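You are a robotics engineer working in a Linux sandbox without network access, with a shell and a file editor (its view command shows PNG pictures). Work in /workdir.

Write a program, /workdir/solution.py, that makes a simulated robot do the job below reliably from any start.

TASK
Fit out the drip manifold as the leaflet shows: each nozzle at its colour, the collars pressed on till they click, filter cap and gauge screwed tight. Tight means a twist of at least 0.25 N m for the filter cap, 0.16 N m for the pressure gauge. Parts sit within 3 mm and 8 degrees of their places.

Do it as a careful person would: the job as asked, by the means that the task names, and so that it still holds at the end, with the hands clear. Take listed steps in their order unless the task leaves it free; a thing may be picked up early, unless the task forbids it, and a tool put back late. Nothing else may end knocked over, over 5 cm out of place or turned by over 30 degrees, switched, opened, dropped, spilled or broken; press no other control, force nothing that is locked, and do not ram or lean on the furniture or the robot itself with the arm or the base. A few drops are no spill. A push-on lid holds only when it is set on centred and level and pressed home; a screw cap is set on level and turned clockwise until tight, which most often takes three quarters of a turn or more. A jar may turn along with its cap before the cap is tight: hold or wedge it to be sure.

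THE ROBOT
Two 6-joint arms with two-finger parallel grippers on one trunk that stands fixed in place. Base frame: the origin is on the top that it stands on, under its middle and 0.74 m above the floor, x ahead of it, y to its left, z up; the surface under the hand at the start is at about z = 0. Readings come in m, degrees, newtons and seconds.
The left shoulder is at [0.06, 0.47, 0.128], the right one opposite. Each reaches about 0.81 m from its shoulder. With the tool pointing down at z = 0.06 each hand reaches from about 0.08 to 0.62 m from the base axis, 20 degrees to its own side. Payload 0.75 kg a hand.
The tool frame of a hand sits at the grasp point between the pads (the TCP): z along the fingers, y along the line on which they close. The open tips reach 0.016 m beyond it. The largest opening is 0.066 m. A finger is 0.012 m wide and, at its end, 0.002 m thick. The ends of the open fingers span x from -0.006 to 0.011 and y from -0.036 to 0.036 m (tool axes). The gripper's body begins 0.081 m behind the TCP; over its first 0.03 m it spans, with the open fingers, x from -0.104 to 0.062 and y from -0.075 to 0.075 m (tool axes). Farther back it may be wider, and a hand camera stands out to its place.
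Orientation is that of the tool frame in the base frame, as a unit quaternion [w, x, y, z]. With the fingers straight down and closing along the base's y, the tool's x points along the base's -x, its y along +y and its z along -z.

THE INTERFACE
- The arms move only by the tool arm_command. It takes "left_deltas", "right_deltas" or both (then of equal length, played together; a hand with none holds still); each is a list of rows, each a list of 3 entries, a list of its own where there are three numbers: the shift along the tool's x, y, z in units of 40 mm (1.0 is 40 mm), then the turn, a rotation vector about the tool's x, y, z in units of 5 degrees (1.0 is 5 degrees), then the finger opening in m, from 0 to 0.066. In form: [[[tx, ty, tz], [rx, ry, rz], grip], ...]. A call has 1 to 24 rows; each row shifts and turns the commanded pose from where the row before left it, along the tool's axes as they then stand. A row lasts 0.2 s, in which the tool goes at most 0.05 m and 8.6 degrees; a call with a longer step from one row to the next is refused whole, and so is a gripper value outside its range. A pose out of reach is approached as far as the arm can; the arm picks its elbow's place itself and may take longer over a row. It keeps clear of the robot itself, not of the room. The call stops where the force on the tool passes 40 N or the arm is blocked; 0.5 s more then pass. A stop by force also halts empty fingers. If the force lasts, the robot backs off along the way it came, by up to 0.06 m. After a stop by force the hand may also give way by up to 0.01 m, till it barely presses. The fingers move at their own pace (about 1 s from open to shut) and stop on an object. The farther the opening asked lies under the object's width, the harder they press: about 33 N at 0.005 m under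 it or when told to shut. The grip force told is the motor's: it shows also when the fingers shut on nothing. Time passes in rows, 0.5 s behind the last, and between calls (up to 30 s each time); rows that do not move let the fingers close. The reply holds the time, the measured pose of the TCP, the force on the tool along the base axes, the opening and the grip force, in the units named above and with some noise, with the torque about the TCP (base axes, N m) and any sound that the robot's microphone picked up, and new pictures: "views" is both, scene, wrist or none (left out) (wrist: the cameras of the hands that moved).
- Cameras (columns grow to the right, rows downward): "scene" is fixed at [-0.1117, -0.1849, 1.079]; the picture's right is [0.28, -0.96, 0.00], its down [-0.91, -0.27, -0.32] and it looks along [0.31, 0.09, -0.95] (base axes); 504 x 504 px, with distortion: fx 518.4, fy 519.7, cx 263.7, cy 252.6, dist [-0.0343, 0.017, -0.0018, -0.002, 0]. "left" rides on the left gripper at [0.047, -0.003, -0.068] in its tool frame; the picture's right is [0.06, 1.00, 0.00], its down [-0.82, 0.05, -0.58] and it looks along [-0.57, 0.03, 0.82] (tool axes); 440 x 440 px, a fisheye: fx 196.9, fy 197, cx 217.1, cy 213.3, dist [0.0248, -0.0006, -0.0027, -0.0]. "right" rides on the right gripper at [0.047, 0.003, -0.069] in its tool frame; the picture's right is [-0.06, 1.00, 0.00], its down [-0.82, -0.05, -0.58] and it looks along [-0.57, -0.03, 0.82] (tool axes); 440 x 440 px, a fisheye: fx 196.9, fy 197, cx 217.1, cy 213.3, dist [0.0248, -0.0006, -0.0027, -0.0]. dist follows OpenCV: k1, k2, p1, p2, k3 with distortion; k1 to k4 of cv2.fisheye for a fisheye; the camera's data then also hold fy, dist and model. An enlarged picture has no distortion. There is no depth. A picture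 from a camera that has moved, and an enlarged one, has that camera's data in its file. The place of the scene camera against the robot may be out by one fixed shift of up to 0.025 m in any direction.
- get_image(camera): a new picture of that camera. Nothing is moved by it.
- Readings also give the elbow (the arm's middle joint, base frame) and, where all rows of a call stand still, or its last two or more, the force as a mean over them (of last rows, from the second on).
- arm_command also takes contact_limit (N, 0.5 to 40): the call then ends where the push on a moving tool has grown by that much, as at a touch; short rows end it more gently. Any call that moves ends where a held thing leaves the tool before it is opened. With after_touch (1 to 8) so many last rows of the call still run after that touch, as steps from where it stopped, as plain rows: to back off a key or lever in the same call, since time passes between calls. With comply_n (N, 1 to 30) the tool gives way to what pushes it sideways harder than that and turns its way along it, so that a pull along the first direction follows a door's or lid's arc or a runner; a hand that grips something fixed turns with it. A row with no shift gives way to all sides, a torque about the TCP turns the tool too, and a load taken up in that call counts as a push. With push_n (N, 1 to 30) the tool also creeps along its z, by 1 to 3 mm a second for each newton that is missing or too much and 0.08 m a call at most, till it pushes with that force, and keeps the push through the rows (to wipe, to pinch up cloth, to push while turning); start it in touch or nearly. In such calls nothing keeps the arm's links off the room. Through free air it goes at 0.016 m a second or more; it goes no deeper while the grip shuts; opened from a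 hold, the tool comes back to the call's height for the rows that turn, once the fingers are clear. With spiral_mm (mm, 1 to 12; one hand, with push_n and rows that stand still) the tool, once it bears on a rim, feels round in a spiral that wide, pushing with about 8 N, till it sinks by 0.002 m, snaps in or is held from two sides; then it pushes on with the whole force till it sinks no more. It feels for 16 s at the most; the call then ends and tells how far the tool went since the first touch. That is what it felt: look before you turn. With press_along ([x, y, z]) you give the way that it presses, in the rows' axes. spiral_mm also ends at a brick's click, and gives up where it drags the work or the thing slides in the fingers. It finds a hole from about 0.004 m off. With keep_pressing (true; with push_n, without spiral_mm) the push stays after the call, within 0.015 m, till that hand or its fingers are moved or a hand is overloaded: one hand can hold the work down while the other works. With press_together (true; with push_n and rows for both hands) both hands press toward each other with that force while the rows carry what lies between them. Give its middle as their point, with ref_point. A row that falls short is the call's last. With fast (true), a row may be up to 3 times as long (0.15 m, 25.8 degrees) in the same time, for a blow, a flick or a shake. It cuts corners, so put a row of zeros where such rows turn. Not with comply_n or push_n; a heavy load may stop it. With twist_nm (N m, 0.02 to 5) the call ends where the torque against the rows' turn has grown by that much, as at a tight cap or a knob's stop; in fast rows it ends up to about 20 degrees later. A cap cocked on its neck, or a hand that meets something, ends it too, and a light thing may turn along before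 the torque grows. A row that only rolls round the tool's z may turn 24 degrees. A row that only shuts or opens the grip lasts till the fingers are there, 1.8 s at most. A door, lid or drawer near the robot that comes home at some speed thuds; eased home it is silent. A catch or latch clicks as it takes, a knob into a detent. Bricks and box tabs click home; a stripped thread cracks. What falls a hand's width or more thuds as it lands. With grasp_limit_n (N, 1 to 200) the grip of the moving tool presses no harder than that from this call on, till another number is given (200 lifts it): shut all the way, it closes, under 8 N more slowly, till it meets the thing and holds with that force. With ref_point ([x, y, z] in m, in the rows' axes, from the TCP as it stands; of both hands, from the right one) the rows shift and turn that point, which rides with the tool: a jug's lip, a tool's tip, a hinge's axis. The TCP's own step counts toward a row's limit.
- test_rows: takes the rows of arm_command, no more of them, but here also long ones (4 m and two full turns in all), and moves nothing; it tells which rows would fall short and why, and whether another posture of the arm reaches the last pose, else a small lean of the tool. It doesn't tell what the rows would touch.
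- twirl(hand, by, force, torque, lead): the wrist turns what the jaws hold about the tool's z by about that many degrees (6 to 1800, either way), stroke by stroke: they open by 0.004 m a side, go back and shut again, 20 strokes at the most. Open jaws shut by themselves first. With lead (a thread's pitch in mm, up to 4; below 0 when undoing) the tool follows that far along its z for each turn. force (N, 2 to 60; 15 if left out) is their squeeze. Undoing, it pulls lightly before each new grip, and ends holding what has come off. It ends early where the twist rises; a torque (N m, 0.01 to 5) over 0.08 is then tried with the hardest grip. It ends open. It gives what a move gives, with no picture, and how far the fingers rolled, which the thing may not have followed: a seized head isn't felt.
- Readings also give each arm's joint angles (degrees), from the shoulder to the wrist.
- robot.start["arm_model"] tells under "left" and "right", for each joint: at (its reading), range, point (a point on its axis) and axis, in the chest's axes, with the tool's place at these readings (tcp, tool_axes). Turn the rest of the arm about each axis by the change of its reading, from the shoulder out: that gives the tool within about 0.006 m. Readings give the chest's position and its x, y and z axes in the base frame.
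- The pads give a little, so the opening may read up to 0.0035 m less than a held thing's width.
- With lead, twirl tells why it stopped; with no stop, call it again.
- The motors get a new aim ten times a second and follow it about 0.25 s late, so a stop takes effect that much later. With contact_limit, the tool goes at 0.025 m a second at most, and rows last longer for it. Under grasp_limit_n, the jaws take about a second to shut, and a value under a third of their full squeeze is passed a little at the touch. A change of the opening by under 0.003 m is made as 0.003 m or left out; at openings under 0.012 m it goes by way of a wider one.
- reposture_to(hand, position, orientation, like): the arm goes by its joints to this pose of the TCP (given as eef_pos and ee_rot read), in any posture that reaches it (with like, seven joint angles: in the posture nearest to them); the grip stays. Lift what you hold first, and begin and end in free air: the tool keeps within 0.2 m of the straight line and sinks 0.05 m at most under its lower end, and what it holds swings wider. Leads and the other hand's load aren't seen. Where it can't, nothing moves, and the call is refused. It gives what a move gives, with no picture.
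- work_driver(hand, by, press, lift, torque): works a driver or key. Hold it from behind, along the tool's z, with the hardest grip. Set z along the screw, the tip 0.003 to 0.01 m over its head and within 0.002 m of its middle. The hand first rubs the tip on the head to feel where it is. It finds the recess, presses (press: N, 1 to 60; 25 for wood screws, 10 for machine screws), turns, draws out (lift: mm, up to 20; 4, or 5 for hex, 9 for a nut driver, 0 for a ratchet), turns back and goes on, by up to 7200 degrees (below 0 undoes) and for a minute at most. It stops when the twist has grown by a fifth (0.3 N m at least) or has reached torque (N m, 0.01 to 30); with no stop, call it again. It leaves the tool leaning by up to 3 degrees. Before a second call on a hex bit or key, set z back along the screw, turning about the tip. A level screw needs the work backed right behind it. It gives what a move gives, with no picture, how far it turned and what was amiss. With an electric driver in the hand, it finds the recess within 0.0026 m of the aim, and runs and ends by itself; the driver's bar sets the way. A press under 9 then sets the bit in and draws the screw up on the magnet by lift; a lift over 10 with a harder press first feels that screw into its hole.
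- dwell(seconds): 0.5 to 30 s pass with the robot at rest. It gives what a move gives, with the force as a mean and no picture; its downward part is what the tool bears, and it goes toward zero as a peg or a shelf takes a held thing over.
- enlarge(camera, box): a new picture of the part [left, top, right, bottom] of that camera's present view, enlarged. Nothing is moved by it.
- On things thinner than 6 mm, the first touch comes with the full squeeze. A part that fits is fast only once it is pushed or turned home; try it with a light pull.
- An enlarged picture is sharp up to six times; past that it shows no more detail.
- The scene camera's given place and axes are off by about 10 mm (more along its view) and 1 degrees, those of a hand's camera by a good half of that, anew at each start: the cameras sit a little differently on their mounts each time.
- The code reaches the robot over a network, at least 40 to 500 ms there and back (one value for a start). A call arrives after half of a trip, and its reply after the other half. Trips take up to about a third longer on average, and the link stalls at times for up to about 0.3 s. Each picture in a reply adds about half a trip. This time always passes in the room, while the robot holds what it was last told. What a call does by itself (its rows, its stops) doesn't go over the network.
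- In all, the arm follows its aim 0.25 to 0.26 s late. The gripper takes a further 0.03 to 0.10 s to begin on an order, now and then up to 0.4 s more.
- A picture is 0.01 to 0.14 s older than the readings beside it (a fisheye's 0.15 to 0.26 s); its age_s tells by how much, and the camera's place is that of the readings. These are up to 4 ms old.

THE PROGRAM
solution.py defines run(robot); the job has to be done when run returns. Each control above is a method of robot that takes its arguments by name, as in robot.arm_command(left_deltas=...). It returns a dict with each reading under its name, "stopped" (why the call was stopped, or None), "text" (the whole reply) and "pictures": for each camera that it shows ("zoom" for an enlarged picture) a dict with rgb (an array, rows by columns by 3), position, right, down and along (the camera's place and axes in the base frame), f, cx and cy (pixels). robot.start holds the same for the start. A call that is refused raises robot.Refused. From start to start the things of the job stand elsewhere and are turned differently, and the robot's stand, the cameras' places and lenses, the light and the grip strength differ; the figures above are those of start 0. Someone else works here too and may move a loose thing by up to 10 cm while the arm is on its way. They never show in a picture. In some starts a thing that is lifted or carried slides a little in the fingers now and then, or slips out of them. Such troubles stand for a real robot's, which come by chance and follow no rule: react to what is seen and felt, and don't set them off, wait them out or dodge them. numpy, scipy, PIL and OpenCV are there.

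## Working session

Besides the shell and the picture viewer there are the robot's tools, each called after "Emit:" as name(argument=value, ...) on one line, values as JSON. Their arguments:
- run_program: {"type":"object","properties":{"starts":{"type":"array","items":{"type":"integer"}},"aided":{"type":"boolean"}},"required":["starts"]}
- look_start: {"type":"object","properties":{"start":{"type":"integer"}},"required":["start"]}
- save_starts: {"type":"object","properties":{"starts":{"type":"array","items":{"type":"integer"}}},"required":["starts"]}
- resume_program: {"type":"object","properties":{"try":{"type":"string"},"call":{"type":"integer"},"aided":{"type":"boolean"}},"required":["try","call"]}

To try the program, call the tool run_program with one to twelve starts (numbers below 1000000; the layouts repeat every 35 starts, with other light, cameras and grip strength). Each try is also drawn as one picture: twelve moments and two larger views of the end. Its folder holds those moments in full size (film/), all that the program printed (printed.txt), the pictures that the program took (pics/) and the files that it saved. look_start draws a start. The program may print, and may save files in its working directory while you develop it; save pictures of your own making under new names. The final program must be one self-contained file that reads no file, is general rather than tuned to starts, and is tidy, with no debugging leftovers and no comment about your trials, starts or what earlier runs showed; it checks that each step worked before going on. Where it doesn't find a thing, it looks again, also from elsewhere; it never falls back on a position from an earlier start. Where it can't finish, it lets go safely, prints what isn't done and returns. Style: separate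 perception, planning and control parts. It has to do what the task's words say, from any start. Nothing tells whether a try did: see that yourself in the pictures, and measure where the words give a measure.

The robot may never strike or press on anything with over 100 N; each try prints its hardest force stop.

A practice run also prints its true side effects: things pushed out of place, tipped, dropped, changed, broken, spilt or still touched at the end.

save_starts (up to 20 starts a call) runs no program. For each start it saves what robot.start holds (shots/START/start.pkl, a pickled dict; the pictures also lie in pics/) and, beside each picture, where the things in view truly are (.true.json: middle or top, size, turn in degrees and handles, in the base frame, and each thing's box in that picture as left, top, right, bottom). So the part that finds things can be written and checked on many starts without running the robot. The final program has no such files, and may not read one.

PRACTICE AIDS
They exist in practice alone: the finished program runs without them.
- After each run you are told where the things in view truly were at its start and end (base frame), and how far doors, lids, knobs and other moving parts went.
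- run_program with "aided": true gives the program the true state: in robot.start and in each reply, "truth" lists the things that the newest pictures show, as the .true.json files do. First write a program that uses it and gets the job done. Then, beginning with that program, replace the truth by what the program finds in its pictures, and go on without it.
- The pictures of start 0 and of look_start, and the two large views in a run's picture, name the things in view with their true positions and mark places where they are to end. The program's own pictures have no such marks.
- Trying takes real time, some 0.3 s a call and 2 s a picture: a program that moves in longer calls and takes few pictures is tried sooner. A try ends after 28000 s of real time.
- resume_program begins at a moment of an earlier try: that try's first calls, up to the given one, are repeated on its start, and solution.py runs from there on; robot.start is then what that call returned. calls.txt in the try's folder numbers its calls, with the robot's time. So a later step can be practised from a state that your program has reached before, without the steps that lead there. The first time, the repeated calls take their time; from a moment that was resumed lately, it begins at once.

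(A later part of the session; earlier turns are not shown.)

```bash
cd /workdir && cat src/g_servo.py src/d_models.py
```

```text
# ----------------------------------------------------------------------------
# Control: driving the arms
# ----------------------------------------------------------------------------

SEATED = 3.5 * MM               # a part that is held up no higher than this over its place has arrived


class Setback(Exception):
    """A step did not go as planned; the job goes on with a fresh look."""


TROUBLE = (Setback, ValueError, ArithmeticError, cv2.error)         # the last three come from fits that break down


class Link:
    """The connection to the robot; it keeps the newest readings and counts the clicks that were heard."""

    def __init__(self, robot):
        self.robot = robot
        self.readings = robot.start
        self.clicks = 0

    def call(self, name, **arguments):
        try:
            reply = getattr(self.robot, name)(**arguments)
        except self.robot.Refused as refusal:
            raise Setback(f"the robot refused a call ({refusal})") from refusal
        if "left_eef_pos" in reply:
            self.readings = reply
        self.clicks += any(sound in str(reply.get("heard")) for sound in ("snap", "click"))
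        if "out of reach" in reply["text"]: note("!! short", [v for k, v in reply.items() if "out of reach" in k][0][:90])  #DEV
        if reply.get("heard") or reply.get("stopped"): note("!!", reply.get("heard"), str(reply.get("stopped"))[:110])  #DEV
        return reply


class Arm:
    """One arm, driven in true joint angles, with the sag and the friction of its joints made up for."""

    SAG = np.array([0, -0.13, -0.09, -0.35, -0.3, 0]) * DEG              # per N m of weight
    FRICTION = np.array([0.1, 0.2, 0.03, 0.04, 0.05, 0.2]) * DEG
    FRICTION_PER_LOAD = np.array([0, 0.055, 0.05, 0.1, 0.1, 0]) * DEG
    YIELD = 0.7                                         # the share of a press that arrives at the fingers
    NUDGE = np.array([0, 0, 0, 0, 0, 1.5]) * DEG       # the robot takes up a small correction only along with a larger step

    def __init__(self, link, side):
        self.link, self.side = link, side
        self.nominal = Linkage(side, link.robot.start)
        self.linkage = Linkage(side, link.robot.start)          # with its foot where it truly is
        self.offsets = np.zeros(6)                  # true joint angles less the read ones
        self.lens = View(link.robot.start["pictures"][side])
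        self.told_mount = self.read_tool().inv @ self.lens.pose
        self.mount = self.told_mount                # the camera in the tool's frame
        self.opening = OPEN
        self.aim = None
        self.guess_aim(sagged=True)

    def reading(self, name):
        return np.array(self.link.readings[f"{self.side}_{name}"], float)

    def read_tool(self):
        w, x, y, z = self.reading("ee_rot")
        return Pose(self.reading("eef_pos"), Rotation.from_quat([x, y, z, w]).as_matrix())

    def rough_joints(self):
        return np.delete(self.reading("joint angles"), 2) * DEG

    def read_joints(self, q=None, tool=None):
        """The read joint angles, made finer with the read pose of the tool."""
        if q is None:
            q, tool = self.rough_joints(), self.read_tool()
        weights = np.repeat([1 / (0.06 * MM), 1 / (0.04 * DEG)], 3)
        slope = np.vstack([self.linkage.jacobian(q) * weights[:, None], np.eye(6) / (0.06 * DEG)])
        miss = np.r_[self.nominal.forward(q).step_to(tool) * weights, np.zeros(6)]
        return q + np.linalg.lstsq(slope, miss, rcond=None)[0]

    @property
    def joints(self):
        return self.read_joints() + self.offsets

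    @property
    def tool(self):
        return self.linkage.forward(self.joints)

    @property
    def gap(self):
        return float(self.reading("finger_gap"))

    def look(self, box=None):
        """A picture from this hand's camera, enlarged to a box if one is given, placed as truly as is known."""
        if box is None:
            view = View(self.link.call("get_image", camera=self.side)["pictures"][self.side])
        else:
            box = np.clip(np.round(box), 0, len(self.lens.rgb)).astype(int).tolist()
            view = View(self.link.call("enlarge", camera=self.side, box=box)["pictures"]["zoom"])
        view.told, view.joints, view.gap = view.pose, self.rough_joints(), self.gap
        return self.place(view)

    def look_at(self, points, radius):
        """An enlarged picture of all that lies within a radius of some points."""
        lens = self.lens.placed(self.tool @ self.mount)
        points = np.atleast_2d(points)
        pixels, sizes = lens.project(points), np.array([[radius * lens.scale_at(point)] for point in points])
        low, high = (pixels - sizes).min(0), (pixels + sizes).max(0)
        middle, half = np.clip((low + high) / 2, 45, len(lens.rgb) - 45), np.clip(np.max(high - low) / 2, 36, 130)
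        return self.look(np.r_[middle - half, middle + half])

    def place(self, view):
        view.joints = self.read_joints(view.joints, view.told @ self.told_mount.inv)
        view.tool = self.linkage.forward(view.joints + self.offsets)
        view.pose = view.tool @ self.mount
        hide_fingers(view, self.mount)
        return view

    def guess_aim(self, sagged):
        """Takes up the commanded pose afresh after the robot has changed it by itself."""
        q = self.read_joints()
        self.aim = q + self.SAG * self.linkage.weight(q) * (1.0 if sagged else 0.6)

    def _aim_for(self, q, way, load=0.0):
        weight = self.linkage.weight(q) + load
        friction = self.FRICTION + self.FRICTION_PER_LOAD * np.abs(weight)
        return q - self.offsets + self.SAG * weight + way * friction

    def _send(self, aims, **options):
        """Plays commanded joint angles, one set a row, and returns the last reply."""
        poses, fine = [self.linkage.forward(self.aim)], []
        for aim in aims:
            before = fine[-1] if fine else self.aim
            step = poses[-1].step_to(self.linkage.forward(aim))
            parts = int(np.ceil(max(np.linalg.norm(step[:3]) / 0.046, np.linalg.norm(step[3:]) / (8 * DEG), 1)))
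            for part in range(1, parts + 1):
                fine.append(before + (aim - before) * part / parts)
                poses.append(self.linkage.forward(fine[-1]))
        steps = [a.inv @ b for a, b in zip(poses, poses[1:])]
        rows = [[(s.p / 0.04).tolist(), (turn_vector(s.R) / (5 * DEG)).tolist(), self.opening] for s in steps]
        for first in range(0, len(rows), 24):
            reply = self.link.call("arm_command", **{f"{self.side}_deltas": rows[first:first + 24]}, **options)
            self.aim = fine[min(first + 24, len(fine)) - 1]
            if reply["stopped"]:
                self.guess_aim(sagged=False)
                break
            if "out of reach" in reply["text"]:
                self.guess_aim(sagged=True)
        return reply

    def drive(self, path, learn=True, **options):
        """Follows true joint angles, one set a row, and comes to rest. Returns why it was stopped, if it was."""
        start = self.joints
        way, turned_at, aims = np.zeros(6), start.copy(), []
        for before, q in zip([start] + list(path), path):
            if not aims:
                way = np.sign(path[min(3, len(path) - 1)] - start) * (np.abs(np.array(path) - start).max(0) > 0.025 * DEG)
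            reverses = (q - before) * way < -0.01 * DEG
            way, turned_at = np.where(reverses, -way, way), np.where(reverses, before, turned_at)
            aims.append(self._aim_for(q, way))
        last = aims[-1]
        aims[-1] = last - self.NUDGE * (way[5] or 1)
        aims += [last] * 3 + [self._aim_for(path[-1], 0.2 * way)]
        stopped = self._send(aims, **options)["stopped"]
        if learn and not stopped:
            self._learn(path[-1], way)
        return stopped

    def _learn(self, target, way):
        """What a moved joint has missed is taken as an error in the idea of its command."""
        moved = (way != 0) & (np.arange(6) < 5)
        self.aim = self.aim + 0.7 * moved * np.clip(self.joints - target, -1.5 * DEG, 1.5 * DEG)

    def line_to(self, target, pace=0.03):
        """Joint angles along the straight way to a tool pose, eased at both ends; pace is metres a row."""
        here = self.tool
        step = here.step_to(target)
        rows = int(np.ceil(1.5 * max(np.linalg.norm(step[:3]), 0.25 * np.linalg.norm(step[3:])) / pace)) + 1
        shares = 0.5 - 0.5 * np.cos(np.pi * np.arange(1, rows + 1) / rows)
        path = [self.linkage.inverse(here.nudged(share * step)) for share in shares]
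        if any(q is None for q in path):
            raise Setback("a straight move is out of reach")
        return list(np.unwrap([self.joints] + path, axis=0)[1:])

    def miss(self, target, point=PAD):
        """How far a point that rides with the tool is from where the target pose would have it."""
        return target(point) - self.tool(point)

    def trimmed(self, q, target, point):
        """Joint angles in which the wrist, having the least friction, takes up the point's sideways miss."""
        tool, centres, axes = self.linkage.frames(q)
        slope = np.cross(axes[3:5], tool(point) - centres[3:5]).T[:2]
        bend = np.linalg.solve(slope.T @ slope + 0.02 ** 2 * np.eye(2), slope.T @ (target(point) - tool(point))[:2])
        return q + np.r_[0, 0, 0, bend * (np.abs(bend) > 0.04 * DEG), 0]

    def go(self, target, pace=0.015):
        """Goes straight to a tool pose through free air."""
        stopped = self.drive(self.line_to(target, pace))
        if stopped:
            raise Setback(stopped)

    def centre(self, target, point=PAD, tolerance=0.5 * MM):
        """Brings a point that rides with the tool straight over or under its place in the target pose."""
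        for _ in range(6):
            miss = np.linalg.norm(self.miss(target, point)[:2])
            if miss < tolerance:
                break
            if miss > 3 * MM or angle_between(self.tool.axis, target.axis) > 1.2 * DEG:
                self.go(target)
            else:
                self.drive([self.trimmed(self.joints, target, point)])

    def advance(self, shift, target=None, point=PAD, **options):
        """A short, slow step; with a target, the point is kept over its place in that pose."""
        start, end = self.joints, self.line_to(self.tool.shifted(shift))[-1]
        if target is not None:
            end = self.trimmed(end, target, point)
        rows = int(np.linalg.norm(shift) / (3 * MM)) + 2
        return self.drive(list(np.linspace(start, end, rows + 1)[1:]), **options)

    def settle(self, target, tolerance):
        """Takes the fingertips the last few millimetres to a pose at which they may touch something."""
        for _ in range(3):
            if np.linalg.norm(self.miss(target)) > tolerance:
                self.advance(self.miss(target), target, learn=False)

    def sink(self, target, gates, point=PAD, feel=True):
        """Lowers a point that rides with the tool to its place in a target pose, centring it over each gate's height.

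        Where a held part is stopped on the way, it may feel round for the opening. Returns the height that is left.
        """
        floor = target(point)[2]
        for gate in gates:
            above = target.shifted((gate + 0.006 - floor) * UP)
            self.go(above, 0.008)
            self.centre(above, point, 0.5 * MM if gate == gates[-1] else 1 * MM)
        height, free, slow = -self.miss(target, point)[2], self.reading("wrist_force")[2], 0
        circles = [1.2 * MM, 2 * MM, 1.6 * MM, 2.6 * MM] * feel
        trace = []  #DEV
        while height > 0.8 * MM and slow < 3:
            step = min(0.004 if floor + height > gates[-1] - 0.006 else 0.007, height + 0.5 * MM)
            stopped = self.advance(-step * UP, target, point, learn=floor + height - step > gates[-1])
            before, height = height, -self.miss(target, point)[2]
            trace.append(f"{height / MM:.1f}({np.hypot(*self.miss(target, point)[:2]) / MM:.1f},{self.reading('wrist_force')[2] - free:.0f})")  #DEV
            if stopped or before - height < 0.3 * step:
                slow += 3 if stopped or self.reading("wrist_force")[2] - free > 5 else 1
            while slow >= 2 and height > SEATED and circles and self.holding:
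                self.stir(target, point, circles.pop(0))
                before, height = height, -self.miss(target, point)[2]
                trace.append(f"o{height / MM:.1f}({np.hypot(*self.miss(target, point)[:2]) / MM:.1f},{self.reading('wrist_force')[2] - free:.0f})")  #DEV
                slow *= before - height < 1.2 * MM
        note("sink", " ".join(trace))  #DEV
        return height

    def probe(self, target, gates, point):
        """Sinks a part whose blunt rim does not slide at places round a target, till it goes all the way in.

        Returns the height that is left, and the shift at which that was reached.
        """
        tried = []
        for shift in [np.zeros(3)] + [2.6 * MM * about("z", angle * DEG)[0] for angle in (0, 120, 240, 60, 180, 300)]:
            tried.append((self.sink(target.shifted(shift), gates[-1:] if tried else gates, point, feel=False), shift))
            if tried[-1][0] < 1 * MM or not self.holding:
                return tried[-1]
        shift = min(tried, key=lambda item: item[0] + 0.3 * np.linalg.norm(item[1]))[1]
        return self.sink(target.shifted(shift), gates[-1:], point, feel=False), shift

    def stir(self, target, point, radius):
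        """Moves a point that rides with the tool in a circle round its place, bearing down lightly."""
        low = self.line_to(self.tool.shifted(-2.5 * MM * UP))[-1]
        circle = [target.shifted(radius * about("z", angle)[0]) for angle in np.arange(15) * np.pi / 6]
        self.drive([self.trimmed(low, place, point) for place in circle + [target]], learn=False)

    def press(self, force, point, give=2 * MM):
        """Presses a point that rides with the tool straight down with about this force, and eases off again."""
        start, end = self.joints, self.line_to(self.tool.shifted(-give * UP))[-1]
        tool, centres, axes = self.linkage.frames(start)
        load = np.cross(axes, tool(point) - centres) @ (force / self.YIELD * UP)
        way = np.sign(end - start) * [0, 1, 1, 0, 1, 0]
        shares = np.r_[np.linspace(0, 1, int(force / 4) + 3), 1, 1]
        reply = self._send([self._aim_for(start + share * (end - start), way, share * load) for share in shares])
        note("press", force, self.reading("wrist_force"), self.tool(point) / MM)  #DEV
        self._send([self._aim_for(self.joints, 0 * way, share * load) for share in (0.5, 0.15, 0.05) if not reply["stopped"] or share < 0.1])

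    @property
    def roll_angle(self):
        """The wrist's roll, counted clockwise as seen along the fingers."""
        return self.linkage.sign * self.read_joints()[5]

    def roll(self, angle, pace=23 * DEG, **options):
        """Rolls the hand about its own axis, by at most pace a row. Returns why it was stopped, if it was."""
        count = int(abs(angle) / pace) + 1
        row = [[0, 0, 0], [0, 0, float(angle / count / (5 * DEG))], self.opening]
        for first in range(0, count, 24):
            stopped = self.link.call("arm_command", **{f"{self.side}_deltas": [row] * min(24, count - first)}, **options)["stopped"]
            if stopped:
                break
        self.aim = self.aim + np.r_[np.zeros(5), self.linkage.sign * angle]
        if stopped:
            self.guess_aim(sagged=False)
        return stopped

    def set_fingers(self, opening, force=200):
        """Opens or shuts the fingers and waits till they stand."""
        self.opening = float(np.clip(opening, 0, OPEN))
        for _ in range(4):
            before = self.gap
            self._send([self.aim] * 2, grasp_limit_n=force)
            if abs(self.gap - before) < 0.3 * MM or abs(self.gap - self.opening) < 1 * MM:
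                break

    @property
    def holding(self):
        return self.opening == 0 and self.gap > 1.2 * MM

    def grips(self, kind):
        """Whether the fingers have shut on something as wide as a part is where it is meant to be held."""
        return self.holding and -0.006 < self.gap - kind.width < 0.004


# ----------------------------------------------------------------------------
# What the things look like (sizes in mm)
# ----------------------------------------------------------------------------

def at(x=0.0, y=0.0, z=0.0):
    return Pose(np.array([x, y, z]) * MM)


# The manifold's frame lies on the table under its pipe, between outlets 3 and 4; y runs toward the filter.
PLATE = 16.3
NOZZLE_COLOURS = ("red", "yellow", "green")
OUTLET_Y = 115.0 - 46.0 * np.arange(6)
STUD_Y, HOUSING_Y = 177.8, 254.4
LABEL_FIELDS = np.array([(-40.1, y, PLATE) for y in OUTLET_Y]) * MM

OUTLET_TOP, STUD_TOP, SHOULDER, NECK_TOP = 73.7, 76.2, 75.6, 92.3
OUTLETS = [Lathe([(11, 42), (11, 55.6), (14.5, 55.6), (14.5, 64.7), (11, 64.7), (11, OUTLET_TOP), (6.12, OUTLET_TOP),
                  (5.1, 72.7), (5.1, 52), (0, 52)], rims=[2, 3, 5, 6, 7], walls=[2, 4], pose=at(y=y), around=40)
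           for y in OUTLET_Y]
STUD = Lathe([(11, 50), (11, 66.1), (4.95, 66.1), (4.95, 75), (4, STUD_TOP), (0, STUD_TOP)], rims=[1, 2, 4],
             walls=[0, 2], pose=at(y=STUD_Y))
HOUSING = Lathe([(23.8, PLATE), (23.8, 54.8), (26.7, 54.8), (26.7, SHOULDER), (20.8, SHOULDER), (20.8, NECK_TOP),
                 (16.95, NECK_TOP), (15.7, 91.1), (15.7, 54), (0, 54)], rims=[0, 2, 3, 5, 6, 7], walls=[0, 2, 4],
                pose=at(y=HOUSING_Y), around=64)
PIPE = Lathe([(0, -142), (16.4, -142), (16.4, 235), (0, 235)], rims=[], walls=[1],
             pose=Pose([0, 0, 35.7 * MM], about("x", -np.pi / 2)))


def manifold_shape():
    corners = [(-53.6, -164.8, PLATE), (53.6, -164.8, PLATE), (53.6, 305.1, PLATE), (-53.6, 305.1, PLATE)]
    label = [((-27.7, -140.3, PLATE), (-27.7, 140.3, PLATE))]
    label += [((-53, y, PLATE), (-27.7, y, PLATE)) for y in (-140.3, 140.3)]
    for y in OUTLET_Y:
        label += [((x, y - 16, PLATE), (x, y + 16, PLATE)) for x in (-49.55, -30.7)]
        label += [((-46.5, y + end, PLATE), (-33.7, y + end, PLATE)) for end in (-18.75, 18.75)]
    return Shape(Lines(list(zip(corners, np.roll(corners, 1, 0))), 12), Lines(label, 3.5), *OUTLETS, STUD, HOUSING, PIPE)


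MANIFOLD = manifold_shape()


def frame_lines(width, depth, z=0.0, spacing=6):
    corners = np.array([(-1, -1, 0), (1, -1, 0), (1, 1, 0), (-1, 1, 0)]) * [width / 2, depth / 2, 0] + [0, 0, z]
    return Lines(list(zip(corners, np.roll(corners, 1, 0))), spacing)


BLOCK_TOP = 16.0
BLOCK = Shape(frame_lines(122, 89, BLOCK_TOP, 4),
              *[Lathe([(5.3, BLOCK_TOP), (5.3, 3)], rims=[0], walls=[], pose=at(x, y), around=16)
                for x in (-41, 0, 41) for y in (-25, 25)])
LEAFLET_LEAN = Pose(R=about("y", 25 * DEG))         # its frame lies in the middle of its lower edge


def leaflet_shape(height):
    low, high = (LEAFLET_LEAN([[0, -212, z], [0, 212, z]]) for z in (0, height))
    return Shape(Lines([low, (low[0], high[0]), (low[1], high[1])], 5))


class Kind:
    """A sort of part. Its frame lies in the middle of its foot, with z up its axis.

    bulk: cylinders (radius, low, high) that enclose it. tints: its colours, which cover at least the share tinted of
    it. rests: the ways in which it comes to lie, each a tilt in degrees and the height of its middle; stopovers:
    those of them in which it can be set down. The fingertips take it aside of its axis, where it is width thick, with
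    squeeze newtons; grips are the heights for that when they come from its end and from its side.
    """

    def __init__(self, name, lathe, bulk, tints, tinted, rests, stopovers, width, grips, squeeze, aside=0.0):
        self.name, self.shape, self.bulk, self.tints, self.tinted = name, Shape(lathe), bulk, tints, tinted
        self.rests = [(tilt * DEG, height * MM) for tilt, height in rests]
        self.stopovers = [self.rests[i] for i in stopovers]
        self.width, self.grips, self.squeeze, self.aside = width * MM, np.array(grips) * MM, squeeze, aside * MM
        self.radius, self.height = lathe.profile.max(0)
        self.middle = UP * self.height / 2
        self.size = np.hypot(self.radius, self.height / 2)
        self.skin = np.vstack([lathe.circle[::4] * r + UP * z for a, b in zip(lathe.profile, lathe.profile[1:])
                               for r, z in np.linspace(a, b, int(np.linalg.norm(b - a) / (3 * MM)) + 3)[1:-1]])

    def tints_of(self, colour):
        return [colour] if colour else self.tints

    def resting(self, middle, tilt, heading=0.0):
        axes = about("z", heading) @ about("y", tilt)
        return Pose(middle - axes @ self.middle, axes)


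SCREEN = Kind("filter screen",
              Lathe([(0, 0), (13.95, 0), (15.45, 2.4), (15.45, 9), (14.85, 9), (14.85, 53.6), (15.45, 53.6), (15.45, 59.5),
                     (13.95, 62), (0, 62)], rims=[1, 2, 3, 6, 7, 8], walls=[2, 4, 6]),
              bulk=[(15.5, 0, 62)], tints=["orange"], tinted=0.08, rests=[(0, 31), (90, 15.4)], stopovers=[0, 1],
              width=30.5, grips=(48, 50), squeeze=15)
RING = Kind("sealing ring",
            Lathe([(22.6, 0), (27, 0), (27, 5), (21.4, 5), (21.4, 1.5), (22.6, 0)], rims=[1, 2, 3, 4], walls=[1], around=64),
            bulk=[(27, 0, 5)], tints=["coral"], tinted=0.5, rests=[(0, 18.5), (0, 2.5), (20, 14)], stopovers=[1],
            width=5.6, grips=(1.8, 1.8), squeeze=10, aside=24.2)
CAP = Kind("filter cap",
           Lathe([(0, 40), (22, 40), (22, 0), (27, 0), (27, 39.3), (26, 43.4), (15, 46.4), (0, 48)], rims=[2, 3, 5],
                 walls=[3, 4], around=64),
           bulk=[(27.5, 0, 48)], tints=["blue"], tinted=0.3, rests=[(0, 24), (90, 27), (180, 24)], stopovers=[0, 1],
           width=54, grips=(24, 22), squeeze=20)
GAUGE = Kind("pressure gauge",
             Lathe([(0, 9), (6.3, 9), (6.3, 0), (11, 0), (11, 18), (21, 18), (21, 33), (19.7, 34.2), (0, 34.2)],
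                   rims=[2, 3, 5, 6, 7], walls=[3, 5], around=56),
             bulk=[(11, 0, 18), (21, 18, 34)], tints=["white", "grey"], tinted=0.4,
             rests=[(0, 17), (0, 25), (62, 18), (90, 21), (180, 17)], stopovers=[0, 3, 2],
             width=42, grips=(21, 26), squeeze=20)
NOZZLE = Kind("nozzle",
              Lathe([(0, 0), (3.6, 0), (4.85, 1.5), (4.85, 13), (10.5, 13), (10.5, 16), (6.05, 16), (6.05, 35), (2.9, 39.2),
                     (2.9, 44), (4, 44), (2.45, 52), (0, 52)], rims=[1, 4, 5, 10, 11], walls=[2, 4, 6, 7, 8, 10], around=40),
              bulk=[(5, 0, 13), (10.5, 13, 16), (6, 16, 37), (4, 37, 52)], tints=NOZZLE_COLOURS, tinted=0.5,
              rests=[(0, 27), (102, 8), (66, 15)], stopovers=[1], width=12, grips=(19, 26), squeeze=25)
COLLAR = Kind("lock collar",
              Lathe([(11.5, 0), (14.97, 0), (14.97, 16), (6.45, 16), (6.45, 13.2), (11.5, 13.2), (11.5, 0)],
                    rims=[0, 1, 2, 3], walls=[1]),
              bulk=[(15, 0, 16)], tints=["grey"], tinted=0.5, rests=[(0, 8), (180, 8), (90, 15)], stopovers=[0, 2],
              width=30, grips=(5, 8.5), squeeze=25)
KINDS = (RING, CAP, SCREEN, NOZZLE, COLLAR, GAUGE)
SCREWED = (CAP, GAUGE)
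PITCH = 3 * MM

# How parts get stuck over their seats: the rise of the middle, the tilt in degrees, and the shift toward the low side.
COCKED = {RING: [(12, 17, 0), (12, 25, 3.5), (20, 18, 0)], COLLAR: [(12, 18, 0), (20, 18, 0), (10, 9, 0)]}


class Thing:
    """One part, and where it was last seen. Only nozzles have a colour."""

    def __init__(self, kind, pose, colour=None):
        self.kind, self.pose, self.colour = kind, pose, colour

    @property
    def middle(self):
        return self.pose(self.kind.middle)

    @property
    def tilt(self):
        return angle_between(self.pose.axis, UP)


def shapes(things, without=None):
    return [(thing.kind.shape, thing.pose) for thing in things if thing is not without]


class Seat:
    """The place of one part on the manifold. Its heights are those of the part's foot.

    gates: where the part has to be well centred on its way down. landing: where it is to come to rest, before it is
    pressed or turned on to home. twist: the torque, in N m, that makes a screwed part tight.
    """

    def __init__(self, kind, y, gates, landing, home, colour=None, twist=None):
        self.kind, self.y, self.colour, self.twist = kind, y, colour, twist
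        self.gates, self.landing, self.home = np.array(gates) * MM, landing * MM, home * MM
        self.thing = None               # the part that has been fitted here
        self.name = f"{colour or ''} {kind.name}".strip()
        if y in OUTLET_Y:
            self.name += f" at outlet {list(OUTLET_Y).index(y) + 1}"

    def pose(self, bench, height):
        return bench @ Pose([0, self.y * MM, height])


def leaflet_steps(colours):
    """The steps of the leaflet in their order; within a step the order is free."""
    return [[Seat(SCREEN, HOUSING_Y, [NECK_TOP], 54, 54)],
            [Seat(RING, HOUSING_Y, [116], 106.5, SHOULDER)],
            [Seat(CAP, HOUSING_Y, [116, NECK_TOP], 89.3, 80.5, twist=0.25)],
            [Seat(GAUGE, STUD_Y, [STUD_TOP], 70.6, 66.1, twist=0.16)],
            [Seat(NOZZLE, y, [OUTLET_TOP], 60.7, 60.7, colour) for y, colour in zip(OUTLET_Y, colours)],
            [Seat(COLLAR, y, [113, 98], 66.5, 64.8) for y in OUTLET_Y]]


# Cuts through a finger, in the tool's frame: z, least and most x, least and most y beyond half the gap.
FINGER = np.array([[16.5, -1.3, 8.7, 0, 1.7], [-17, -13.3, 15.3, 3.3, 16.7], [-45, -23.4, 21, 6.1, 25], [-58, -28, 24, 7.4, 26]])


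def finger_points(gap, side, step=6.0):
    """Points on the skin of one finger."""
    points = []
    for z in np.linspace(FINGER[0, 0], FINGER[-1, 0], int(np.ptp(FINGER[:, 0]) / step) + 1):
        x0, x1, y0, y1 = (np.interp(-z, -FINGER[:, 0], column) for column in FINGER[:, 1:].T)
        points += [(x, side * (y + gap / 2 / MM), z) for y in (y0, y1) for x in np.linspace(x0, x1, int((x1 - x0) / 12) + 2)]
    return np.array(points) * MM


def fingers_shape(gap):
    half, sides = gap / 2 / MM, (-1, 1)
    tips = [((8.66, s * half, 16.6), (-1.32, s * half, 16.6)) for s in sides]
    inner = [((-1.32, s * half, 16.6), (-16.92, s * (half + 4.3), -27)) for s in sides]
    outer = [((8.66, s * (half + 1.68), 16.6), (15.34, s * (half + 16.72), -17)) for s in sides]
    return Shape(Lines(tips, 0.8), Lines(inner, 2.2), Lines(outer, 1.6))
```

Emit:
run_program(starts=[18,19,40], aided=true)

```text
start 18: the program ran to its end; ended at 1096 s after 524 calls; force stops 0; side effects: none; picture: runs/038_start18/film.png
truly, at the start (base frame, m): green nozzle middle [0.217, -0.362, 0.008], turned 39.0 degrees; red nozzle middle [0.312, -0.266, 0.026], turned 143.0 degrees; red nozzle middle [0.424, -0.252, 0.008], turned -93.0 degrees; yellow nozzle middle [0.244, -0.296, 0.026], turned -99.0 degrees; green nozzle middle [0.345, -0.355, 0.029], turned -90.0 degrees; yellow nozzle middle [0.402, -0.366, 0.026], turned 31.0 degrees; filter screen middle [0.449, 0.073, 0.031], turned 59.0 degrees; sealing ring middle [0.293, 0.384, 0.019], turned -84.0 degrees; lock collar middle [0.433, -0.03, 0.008], turned -50.0 degrees; lock collar middle [0.444, -0.12, 0.008], turned 24.0 degrees; lock collar middle [0.463, -0.205, 0.008], turned -78.0 degrees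; lock collar middle [0.408, -0.311, 0.008], turned -104.0 degrees; lock collar middle [0.533, -0.324, 0.008], turned -14.0 degrees; lock collar middle [0.472, -0.283, 0.008], turned 39.0 degrees; filter cap middle [0.151, 0.323, 0.024], turned -133.0 degrees; pressure gauge middle [0.437, 0.154, 0.017], turned -16.0 degrees
truly, at the end (base frame, m): green nozzle middle [0.216, -0.37, 0.008], turned 63.0 degrees; red nozzle middle [0.31, -0.021, 0.087], turned 163.0 degrees; red nozzle middle [0.31, -0.067, 0.087], turned -98.0 degrees; yellow nozzle middle [0.31, -0.113, 0.087], turned -91.0 degrees; green nozzle middle [0.31, 0.025, 0.087], turned -50.0 degrees; yellow nozzle middle [0.31, -0.205, 0.087], turned 62.0 degrees; filter screen middle [0.31, 0.165, 0.085], turned 49.0 degrees; sealing ring middle [0.311, 0.164, 0.078], turned -119.0 degrees; lock collar middle [0.433, -0.03, 0.008], turned -50.0 degrees; lock collar middle [0.444, -0.12, 0.008], turned 24.0 degrees; lock collar middle [0.463, -0.205, 0.008], turned -78.0 degrees; lock collar middle [0.408, -0.311, 0.008], turned -104.0 degrees; lock collar middle [0.533, -0.324, 0.008], turned -14.0 degrees; lock collar middle [0.472, -0.283, 0.008], turned 39.0 degrees; filter cap middle [0.31, 0.165, 0.104], turned -141.0 degrees; pressure gauge middle [0.31, 0.088, 0.083], turned -85.0 degrees
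[399] Trying again: the fingers did not get hold of the nozzle
[411] Trying again: the fingers did not get hold of the nozzle
[421] Trying again: the fingers did not get hold of the nozzle
[433] Trying again: the fingers did not get hold of the nozzle
[444] Trying again: the fingers did not get hold of the nozzle
[455] Trying again: the fingers did not get hold of the nozzle
[466] Trying again: the fingers did not get hold of the nozzle
[478] Trying again: the fingers did not get hold of the nozzle
[488] Trying again: the fingers did not get hold of the nozzle
[499] Trying again: the fingers did not get hold of the nozzle
[510] Trying again: the fingers did not get hold of the nozzle
[522] Trying again: the fingers did not get hold of the nozzle
[524] Not done: green nozzle at outlet 5, lock collar at outlet 1, lock collar at outlet 2, lock collar at outlet 3, lock collar at outl

start 19: the program ran to its end; ended at 1497 s after 634 calls; force stops 0; side effects: none; picture: runs/038_start19/film.png
truly, at the start (base frame, m): green nozzle middle [0.146, -0.232, 0.026], turned 100.0 degrees; red nozzle middle [0.295, -0.313, 0.029], turned -90.0 degrees; red nozzle middle [0.354, -0.281, 0.015], turned 167.0 degrees; yellow nozzle middle [0.13, -0.36, 0.026], turned 93.0 degrees; green nozzle middle [0.345, -0.355, 0.029], turned -90.0 degrees; yellow nozzle middle [0.236, -0.323, 0.026], turned 88.0 degrees; filter screen middle [0.385, 0.168, 0.031], turned -160.0 degrees; sealing ring middle [0.433, 0.375, 0.019], turned -70.0 degrees; lock collar middle [0.408, -0.006, 0.008], turned 89.0 degrees; lock collar middle [0.426, -0.152, 0.008], turned -75.0 degrees; lock collar middle [0.424, -0.207, 0.008], turned -106.0 degrees; lock collar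 middle [0.449, -0.288, 0.008], turned 163.0 degrees; lock collar middle [0.475, -0.348, 0.008], turned -156.0 degrees; lock collar middle [0.536, -0.38, 0.008], turned -32.0 degrees; filter cap middle [0.295, 0.437, 0.024], turned -93.0 degrees; pressure gauge middle [0.484, 0.291, 0.025], turned 14.0 degrees
truly, at the end (base frame, m): green nozzle middle [0.31, 0.025, 0.087], turned -111.0 degrees; red nozzle middle [0.31, -0.021, 0.087], turned -56.0 degrees; red nozzle middle [0.31, -0.067, 0.087], turned -119.0 degrees; yellow nozzle middle [0.31, -0.206, 0.087], turned 56.0 degrees; green nozzle middle [0.31, -0.159, 0.087], turned -56.0 degrees; yellow nozzle middle [0.31, -0.114, 0.087], turned 100.0 degrees; filter screen middle [0.31, 0.165, 0.085], turned -174.0 degrees; sealing ring middle [0.311, 0.164, 0.078], turned -119.0 degrees; lock collar middle [0.31, 0.025, 0.073], turned 96.0 degrees; lock collar middle [0.31, -0.021, 0.073], turned -54.0 degrees; lock collar middle [0.31, -0.067, 0.073], turned -93.0 degrees; lock collar middle [0.31, -0.113, 0.073], turned 152.0 degrees; lock collar middle [0.31, -0.159, 0.073], turned -132.0 degrees; lock collar middle [0.31, -0.205, 0.073], turned 9.0 degrees; filter cap middle [0.31, 0.165, 0.104], turned -133.0 degrees; pressure gauge middle [0.31, 0.088, 0.083], turned -20.0 degrees
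[634] The manifold is fitted out.

start 40: the program ran to its end; ended at 1375 s after 616 calls; force stops 0; side effects: none; picture: runs/038_start40/film.png
truly, at the start (base frame, m): green nozzle middle [0.084, -0.336, 0.026], turned 5.0 degrees; red nozzle middle [0.161, -0.22, 0.026], turned 39.0 degrees; red nozzle middle [0.345, -0.313, 0.029], turned -90.0 degrees; yellow nozzle middle [0.205, -0.419, 0.026], turned 17.0 degrees; green nozzle middle [0.345, -0.355, 0.029], turned -90.0 degrees; yellow nozzle middle [0.393, -0.51, 0.026], turned 144.0 degrees; filter screen middle [0.216, -0.008, 0.031], turned -16.0 degrees; sealing ring middle [0.286, 0.362, 0.019], turned -52.0 degrees; lock collar middle [0.411, -0.081, 0.008], turned -148.0 degrees; lock collar middle [0.397, -0.161, 0.008], turned 106.0 degrees; lock collar middle [0.403, -0.222, 0.008], turned 76.0 degrees; lock collar middle [0.492, -0.272, 0.008], turned -55.0 degrees; lock collar middle [0.47, -0.214, 0.008], turned -98.0 degrees; lock collar middle [0.439, -0.417, 0.008], turned -87.0 degrees; filter cap middle [0.122, 0.309, 0.024], turned -120.0 degrees; pressure gauge middle [0.422, 0.15, 0.017], turned 168.0 degrees
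truly, at the end (base frame, m): green nozzle middle [0.31, 0.025, 0.087], turned 101.0 degrees; red nozzle middle [0.31, -0.021, 0.087], turned 29.0 degrees; red nozzle middle [0.31, -0.067, 0.087], turned -60.0 degrees; yellow nozzle middle [0.31, -0.113, 0.087], turned 21.0 degrees; green nozzle middle [0.31, -0.159, 0.087], turned -60.0 degrees; yellow nozzle middle [0.31, -0.205, 0.087], turned -169.0 degrees; filter screen middle [0.31, 0.165, 0.085], turned 4.0 degrees; sealing ring middle [0.31, 0.164, 0.078], turned -86.0 degrees; lock collar middle [0.31, 0.025, 0.073], turned 143.0 degrees; lock collar middle [0.31, -0.021, 0.073], turned 65.0 degrees; lock collar middle [0.31, -0.113, 0.073], turned 95.0 degrees; lock collar middle [0.31, -0.159, 0.073], turned -36.0 degrees; lock collar middle [0.31, -0.067, 0.073], turned -67.0 degrees; lock collar middle [0.31, -0.205, 0.073], turned -5.0 degrees; filter cap middle [0.31, 0.165, 0.104], turned -102.0 degrees; pressure gauge middle [0.31, 0.088, 0.083], turned -173.0 degrees
[414] Trying again: stopped in row 4 (right hand): the held thing left the tool; the commanded pose is now the measured one
[616] The manifold is fitted out.
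```

```bash
cd /workdir && awk -F'[][]' '$2>=375 && $2<=470' runs/038_start18/trace.txt | cut -c1-220; cat tools/pv.py; cat tools/rt.py; sed -n 390,402p runs/038_start18/calls.txt | cut -c1-200
```

```text
[385] sink 14.6(0.5,-1) 12.2(0.4,1) 9.6(0.9,-1) 6.7(0.9,0) 4.3(0.9,-1) 1.4(1.2,0) 1.5(1.2,2) 1.5(1.3,0) 1.5(1.4,3)
[388] on seat 0.90 151 [-0.22 -0.17  0.13 -0.15  0.42 -0.  ]
[388] >> Fitted: red nozzle at outlet 3
[388] == None right [ 214.54 -365.18    7.73] 101.27 lean 120.00
[391] recognise nozzle 0.82 201 0.63 [ 213.93 -365.71    7.32] 102.39
[395] pick miss [-0.76 -0.19 -0.05] [ 24.  -3. 141.  10.  58.  20.]
[397] gap 18.90 25.0
[399] >> Trying again: the fingers did not get hold of the nozzle
[400] == None right [ 213.93 -365.71    7.32] 102.39 lean 120.00
[403] recognise nozzle 0.86 182 0.85 [ 213.85 -366.48    7.43] 101.63
[407] pick miss [ 0.32 -0.27  0.06] [  24.   -4.  142.   10.   59. -159.]
[409] gap 18.20 24.8
[411] >> Trying again: the fingers did not get hold of the nozzle
[412] == None right [ 213.85 -366.48    7.43] 101.63 lean 120.00
[414] recognise nozzle 0.86 182 0.85 [ 213.6  -366.98    7.37] 101.64
[417] pick miss [0.02 0.15 0.43] [  24.   -4.  142.   10.   59. -159.]
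[419] gap 18.20 25.5
[421] >> Trying again: the fingers did not get hold of the nozzle
[422] == None right [ 213.6  -366.98    7.37] 101.64 lean 120.00
[425] recognise nozzle 0.84 202 0.65 [ 214.21 -366.96    7.71] 102.27
[429] pick miss [ 0.03  0.17 -0.34] [ 23.  -4. 142.  10.  58.  21.]
[431] gap 18.90 25.4
[433] >> Trying again: the fingers did not get hold of the nozzle
[434] == None right [ 214.21 -366.96    7.71] 102.27 lean 120.00
[436] recognise nozzle 0.83 200 0.63 [ 213.84 -367.65    7.87] 102.44
[440] pick miss [-0.49 -1.04  0.22] [ 23.  -4. 141.  10.  58.  22.]
[442] gap 18.90 24.4
[444] >> Trying again: the fingers did not get hold of the nozzle
[445] == None right [ 213.84 -367.65    7.87] 102.44 lean 120.00
[448] recognise nozzle 0.87 182 0.85 [ 212.93 -368.07    7.57] 101.60
[451] pick miss [-1.02 -0.35  0.53] [  23.   -4.  142.   10.   59. -159.]
[453] gap 18.60 25.8
[455] >> Trying again: the fingers did not get hold of the nozzle
[456] == None right [ 212.93 -368.07    7.57] 101.60 lean 120.00
[458] recognise nozzle 0.88 180 0.85 [ 212.91 -368.28    7.39] 101.57
[462] pick miss [-0.42  0.01  0.06] [  23.   -5.  142.   10.   59. -159.]
[464] gap 18.20 25.3
[466] >> Trying again: the fingers did not get hold of the nozzle
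[467] == None right [ 212.91 -368.28    7.39] 101.57 lean 120.00
[470] recognise nozzle 0.85 200 0.65 [ 213.43 -368.69    7.72] 102.38
# pv.py run cols size call... : montage of the pictures taken at these calls
exec(open('al.py').read())
R=Run(sys.argv[1]); cols,size=int(sys.argv[2]),int(sys.argv[3]); ims=[]
for c in map(int,sys.argv[4:]):
    i=min(range(len(R.pics)),key=lambda i:abs(R.pics[i]['call']-c)); im=cv2.resize(np.clip(load(R.pics[i]['file'])['rgb']*1.5,0,255).astype(np.uint8),(size,size),interpolation=cv2.INTER_AREA)
    cv2.putText(im,str(R.pics[i]['call']),(4,16),0,.55,(255,255,0),1); ims.append(im)
save('../v/a.png',grid(ims,cols))
# rt.py run name from to : changes of a part's true pose, with the hand's gap and tip height
exec(open('al.py').read())
R=Run(sys.argv[1]); last=None; out=[]
for i,(n,k,d) in enumerate(R.log):
    if int(sys.argv[3])<=i<=int(sys.argv[4]):
        for t in d.get('truth') or []:
            now=t.get('centre') and ([round(x*1e3) for x in t['centre']],t['tilt'])
            if t['name']==sys.argv[2] and now!=last:
                last=now; h='right' if 'right_deltas' in k else 'left'; a=R.arms[h]
                if 'left_eef_pos' in d: a.link.readings=d
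                out.append(f'{i}:{now[0]} t{now[1]} gap{a.gap/MM:.0f} tip{(a.tool(PAD)/MM).round(1)} y{a.tool.R[:2,1].round(2)}')
print('\n'.join(out))
390 773.3 s arm_command
391 773.3 s enlarge
392 775.5 s arm_command
393 777.0 s arm_command
394 779.7 s arm_command
395 781.6 s arm_command
396 783.4 s arm_command
397 784.4 s arm_command
398 785.5 s arm_command
399 788.3 s arm_command
400 791.0 s arm_command
401 802.3 s arm_command
402 804.7 s arm_command
```

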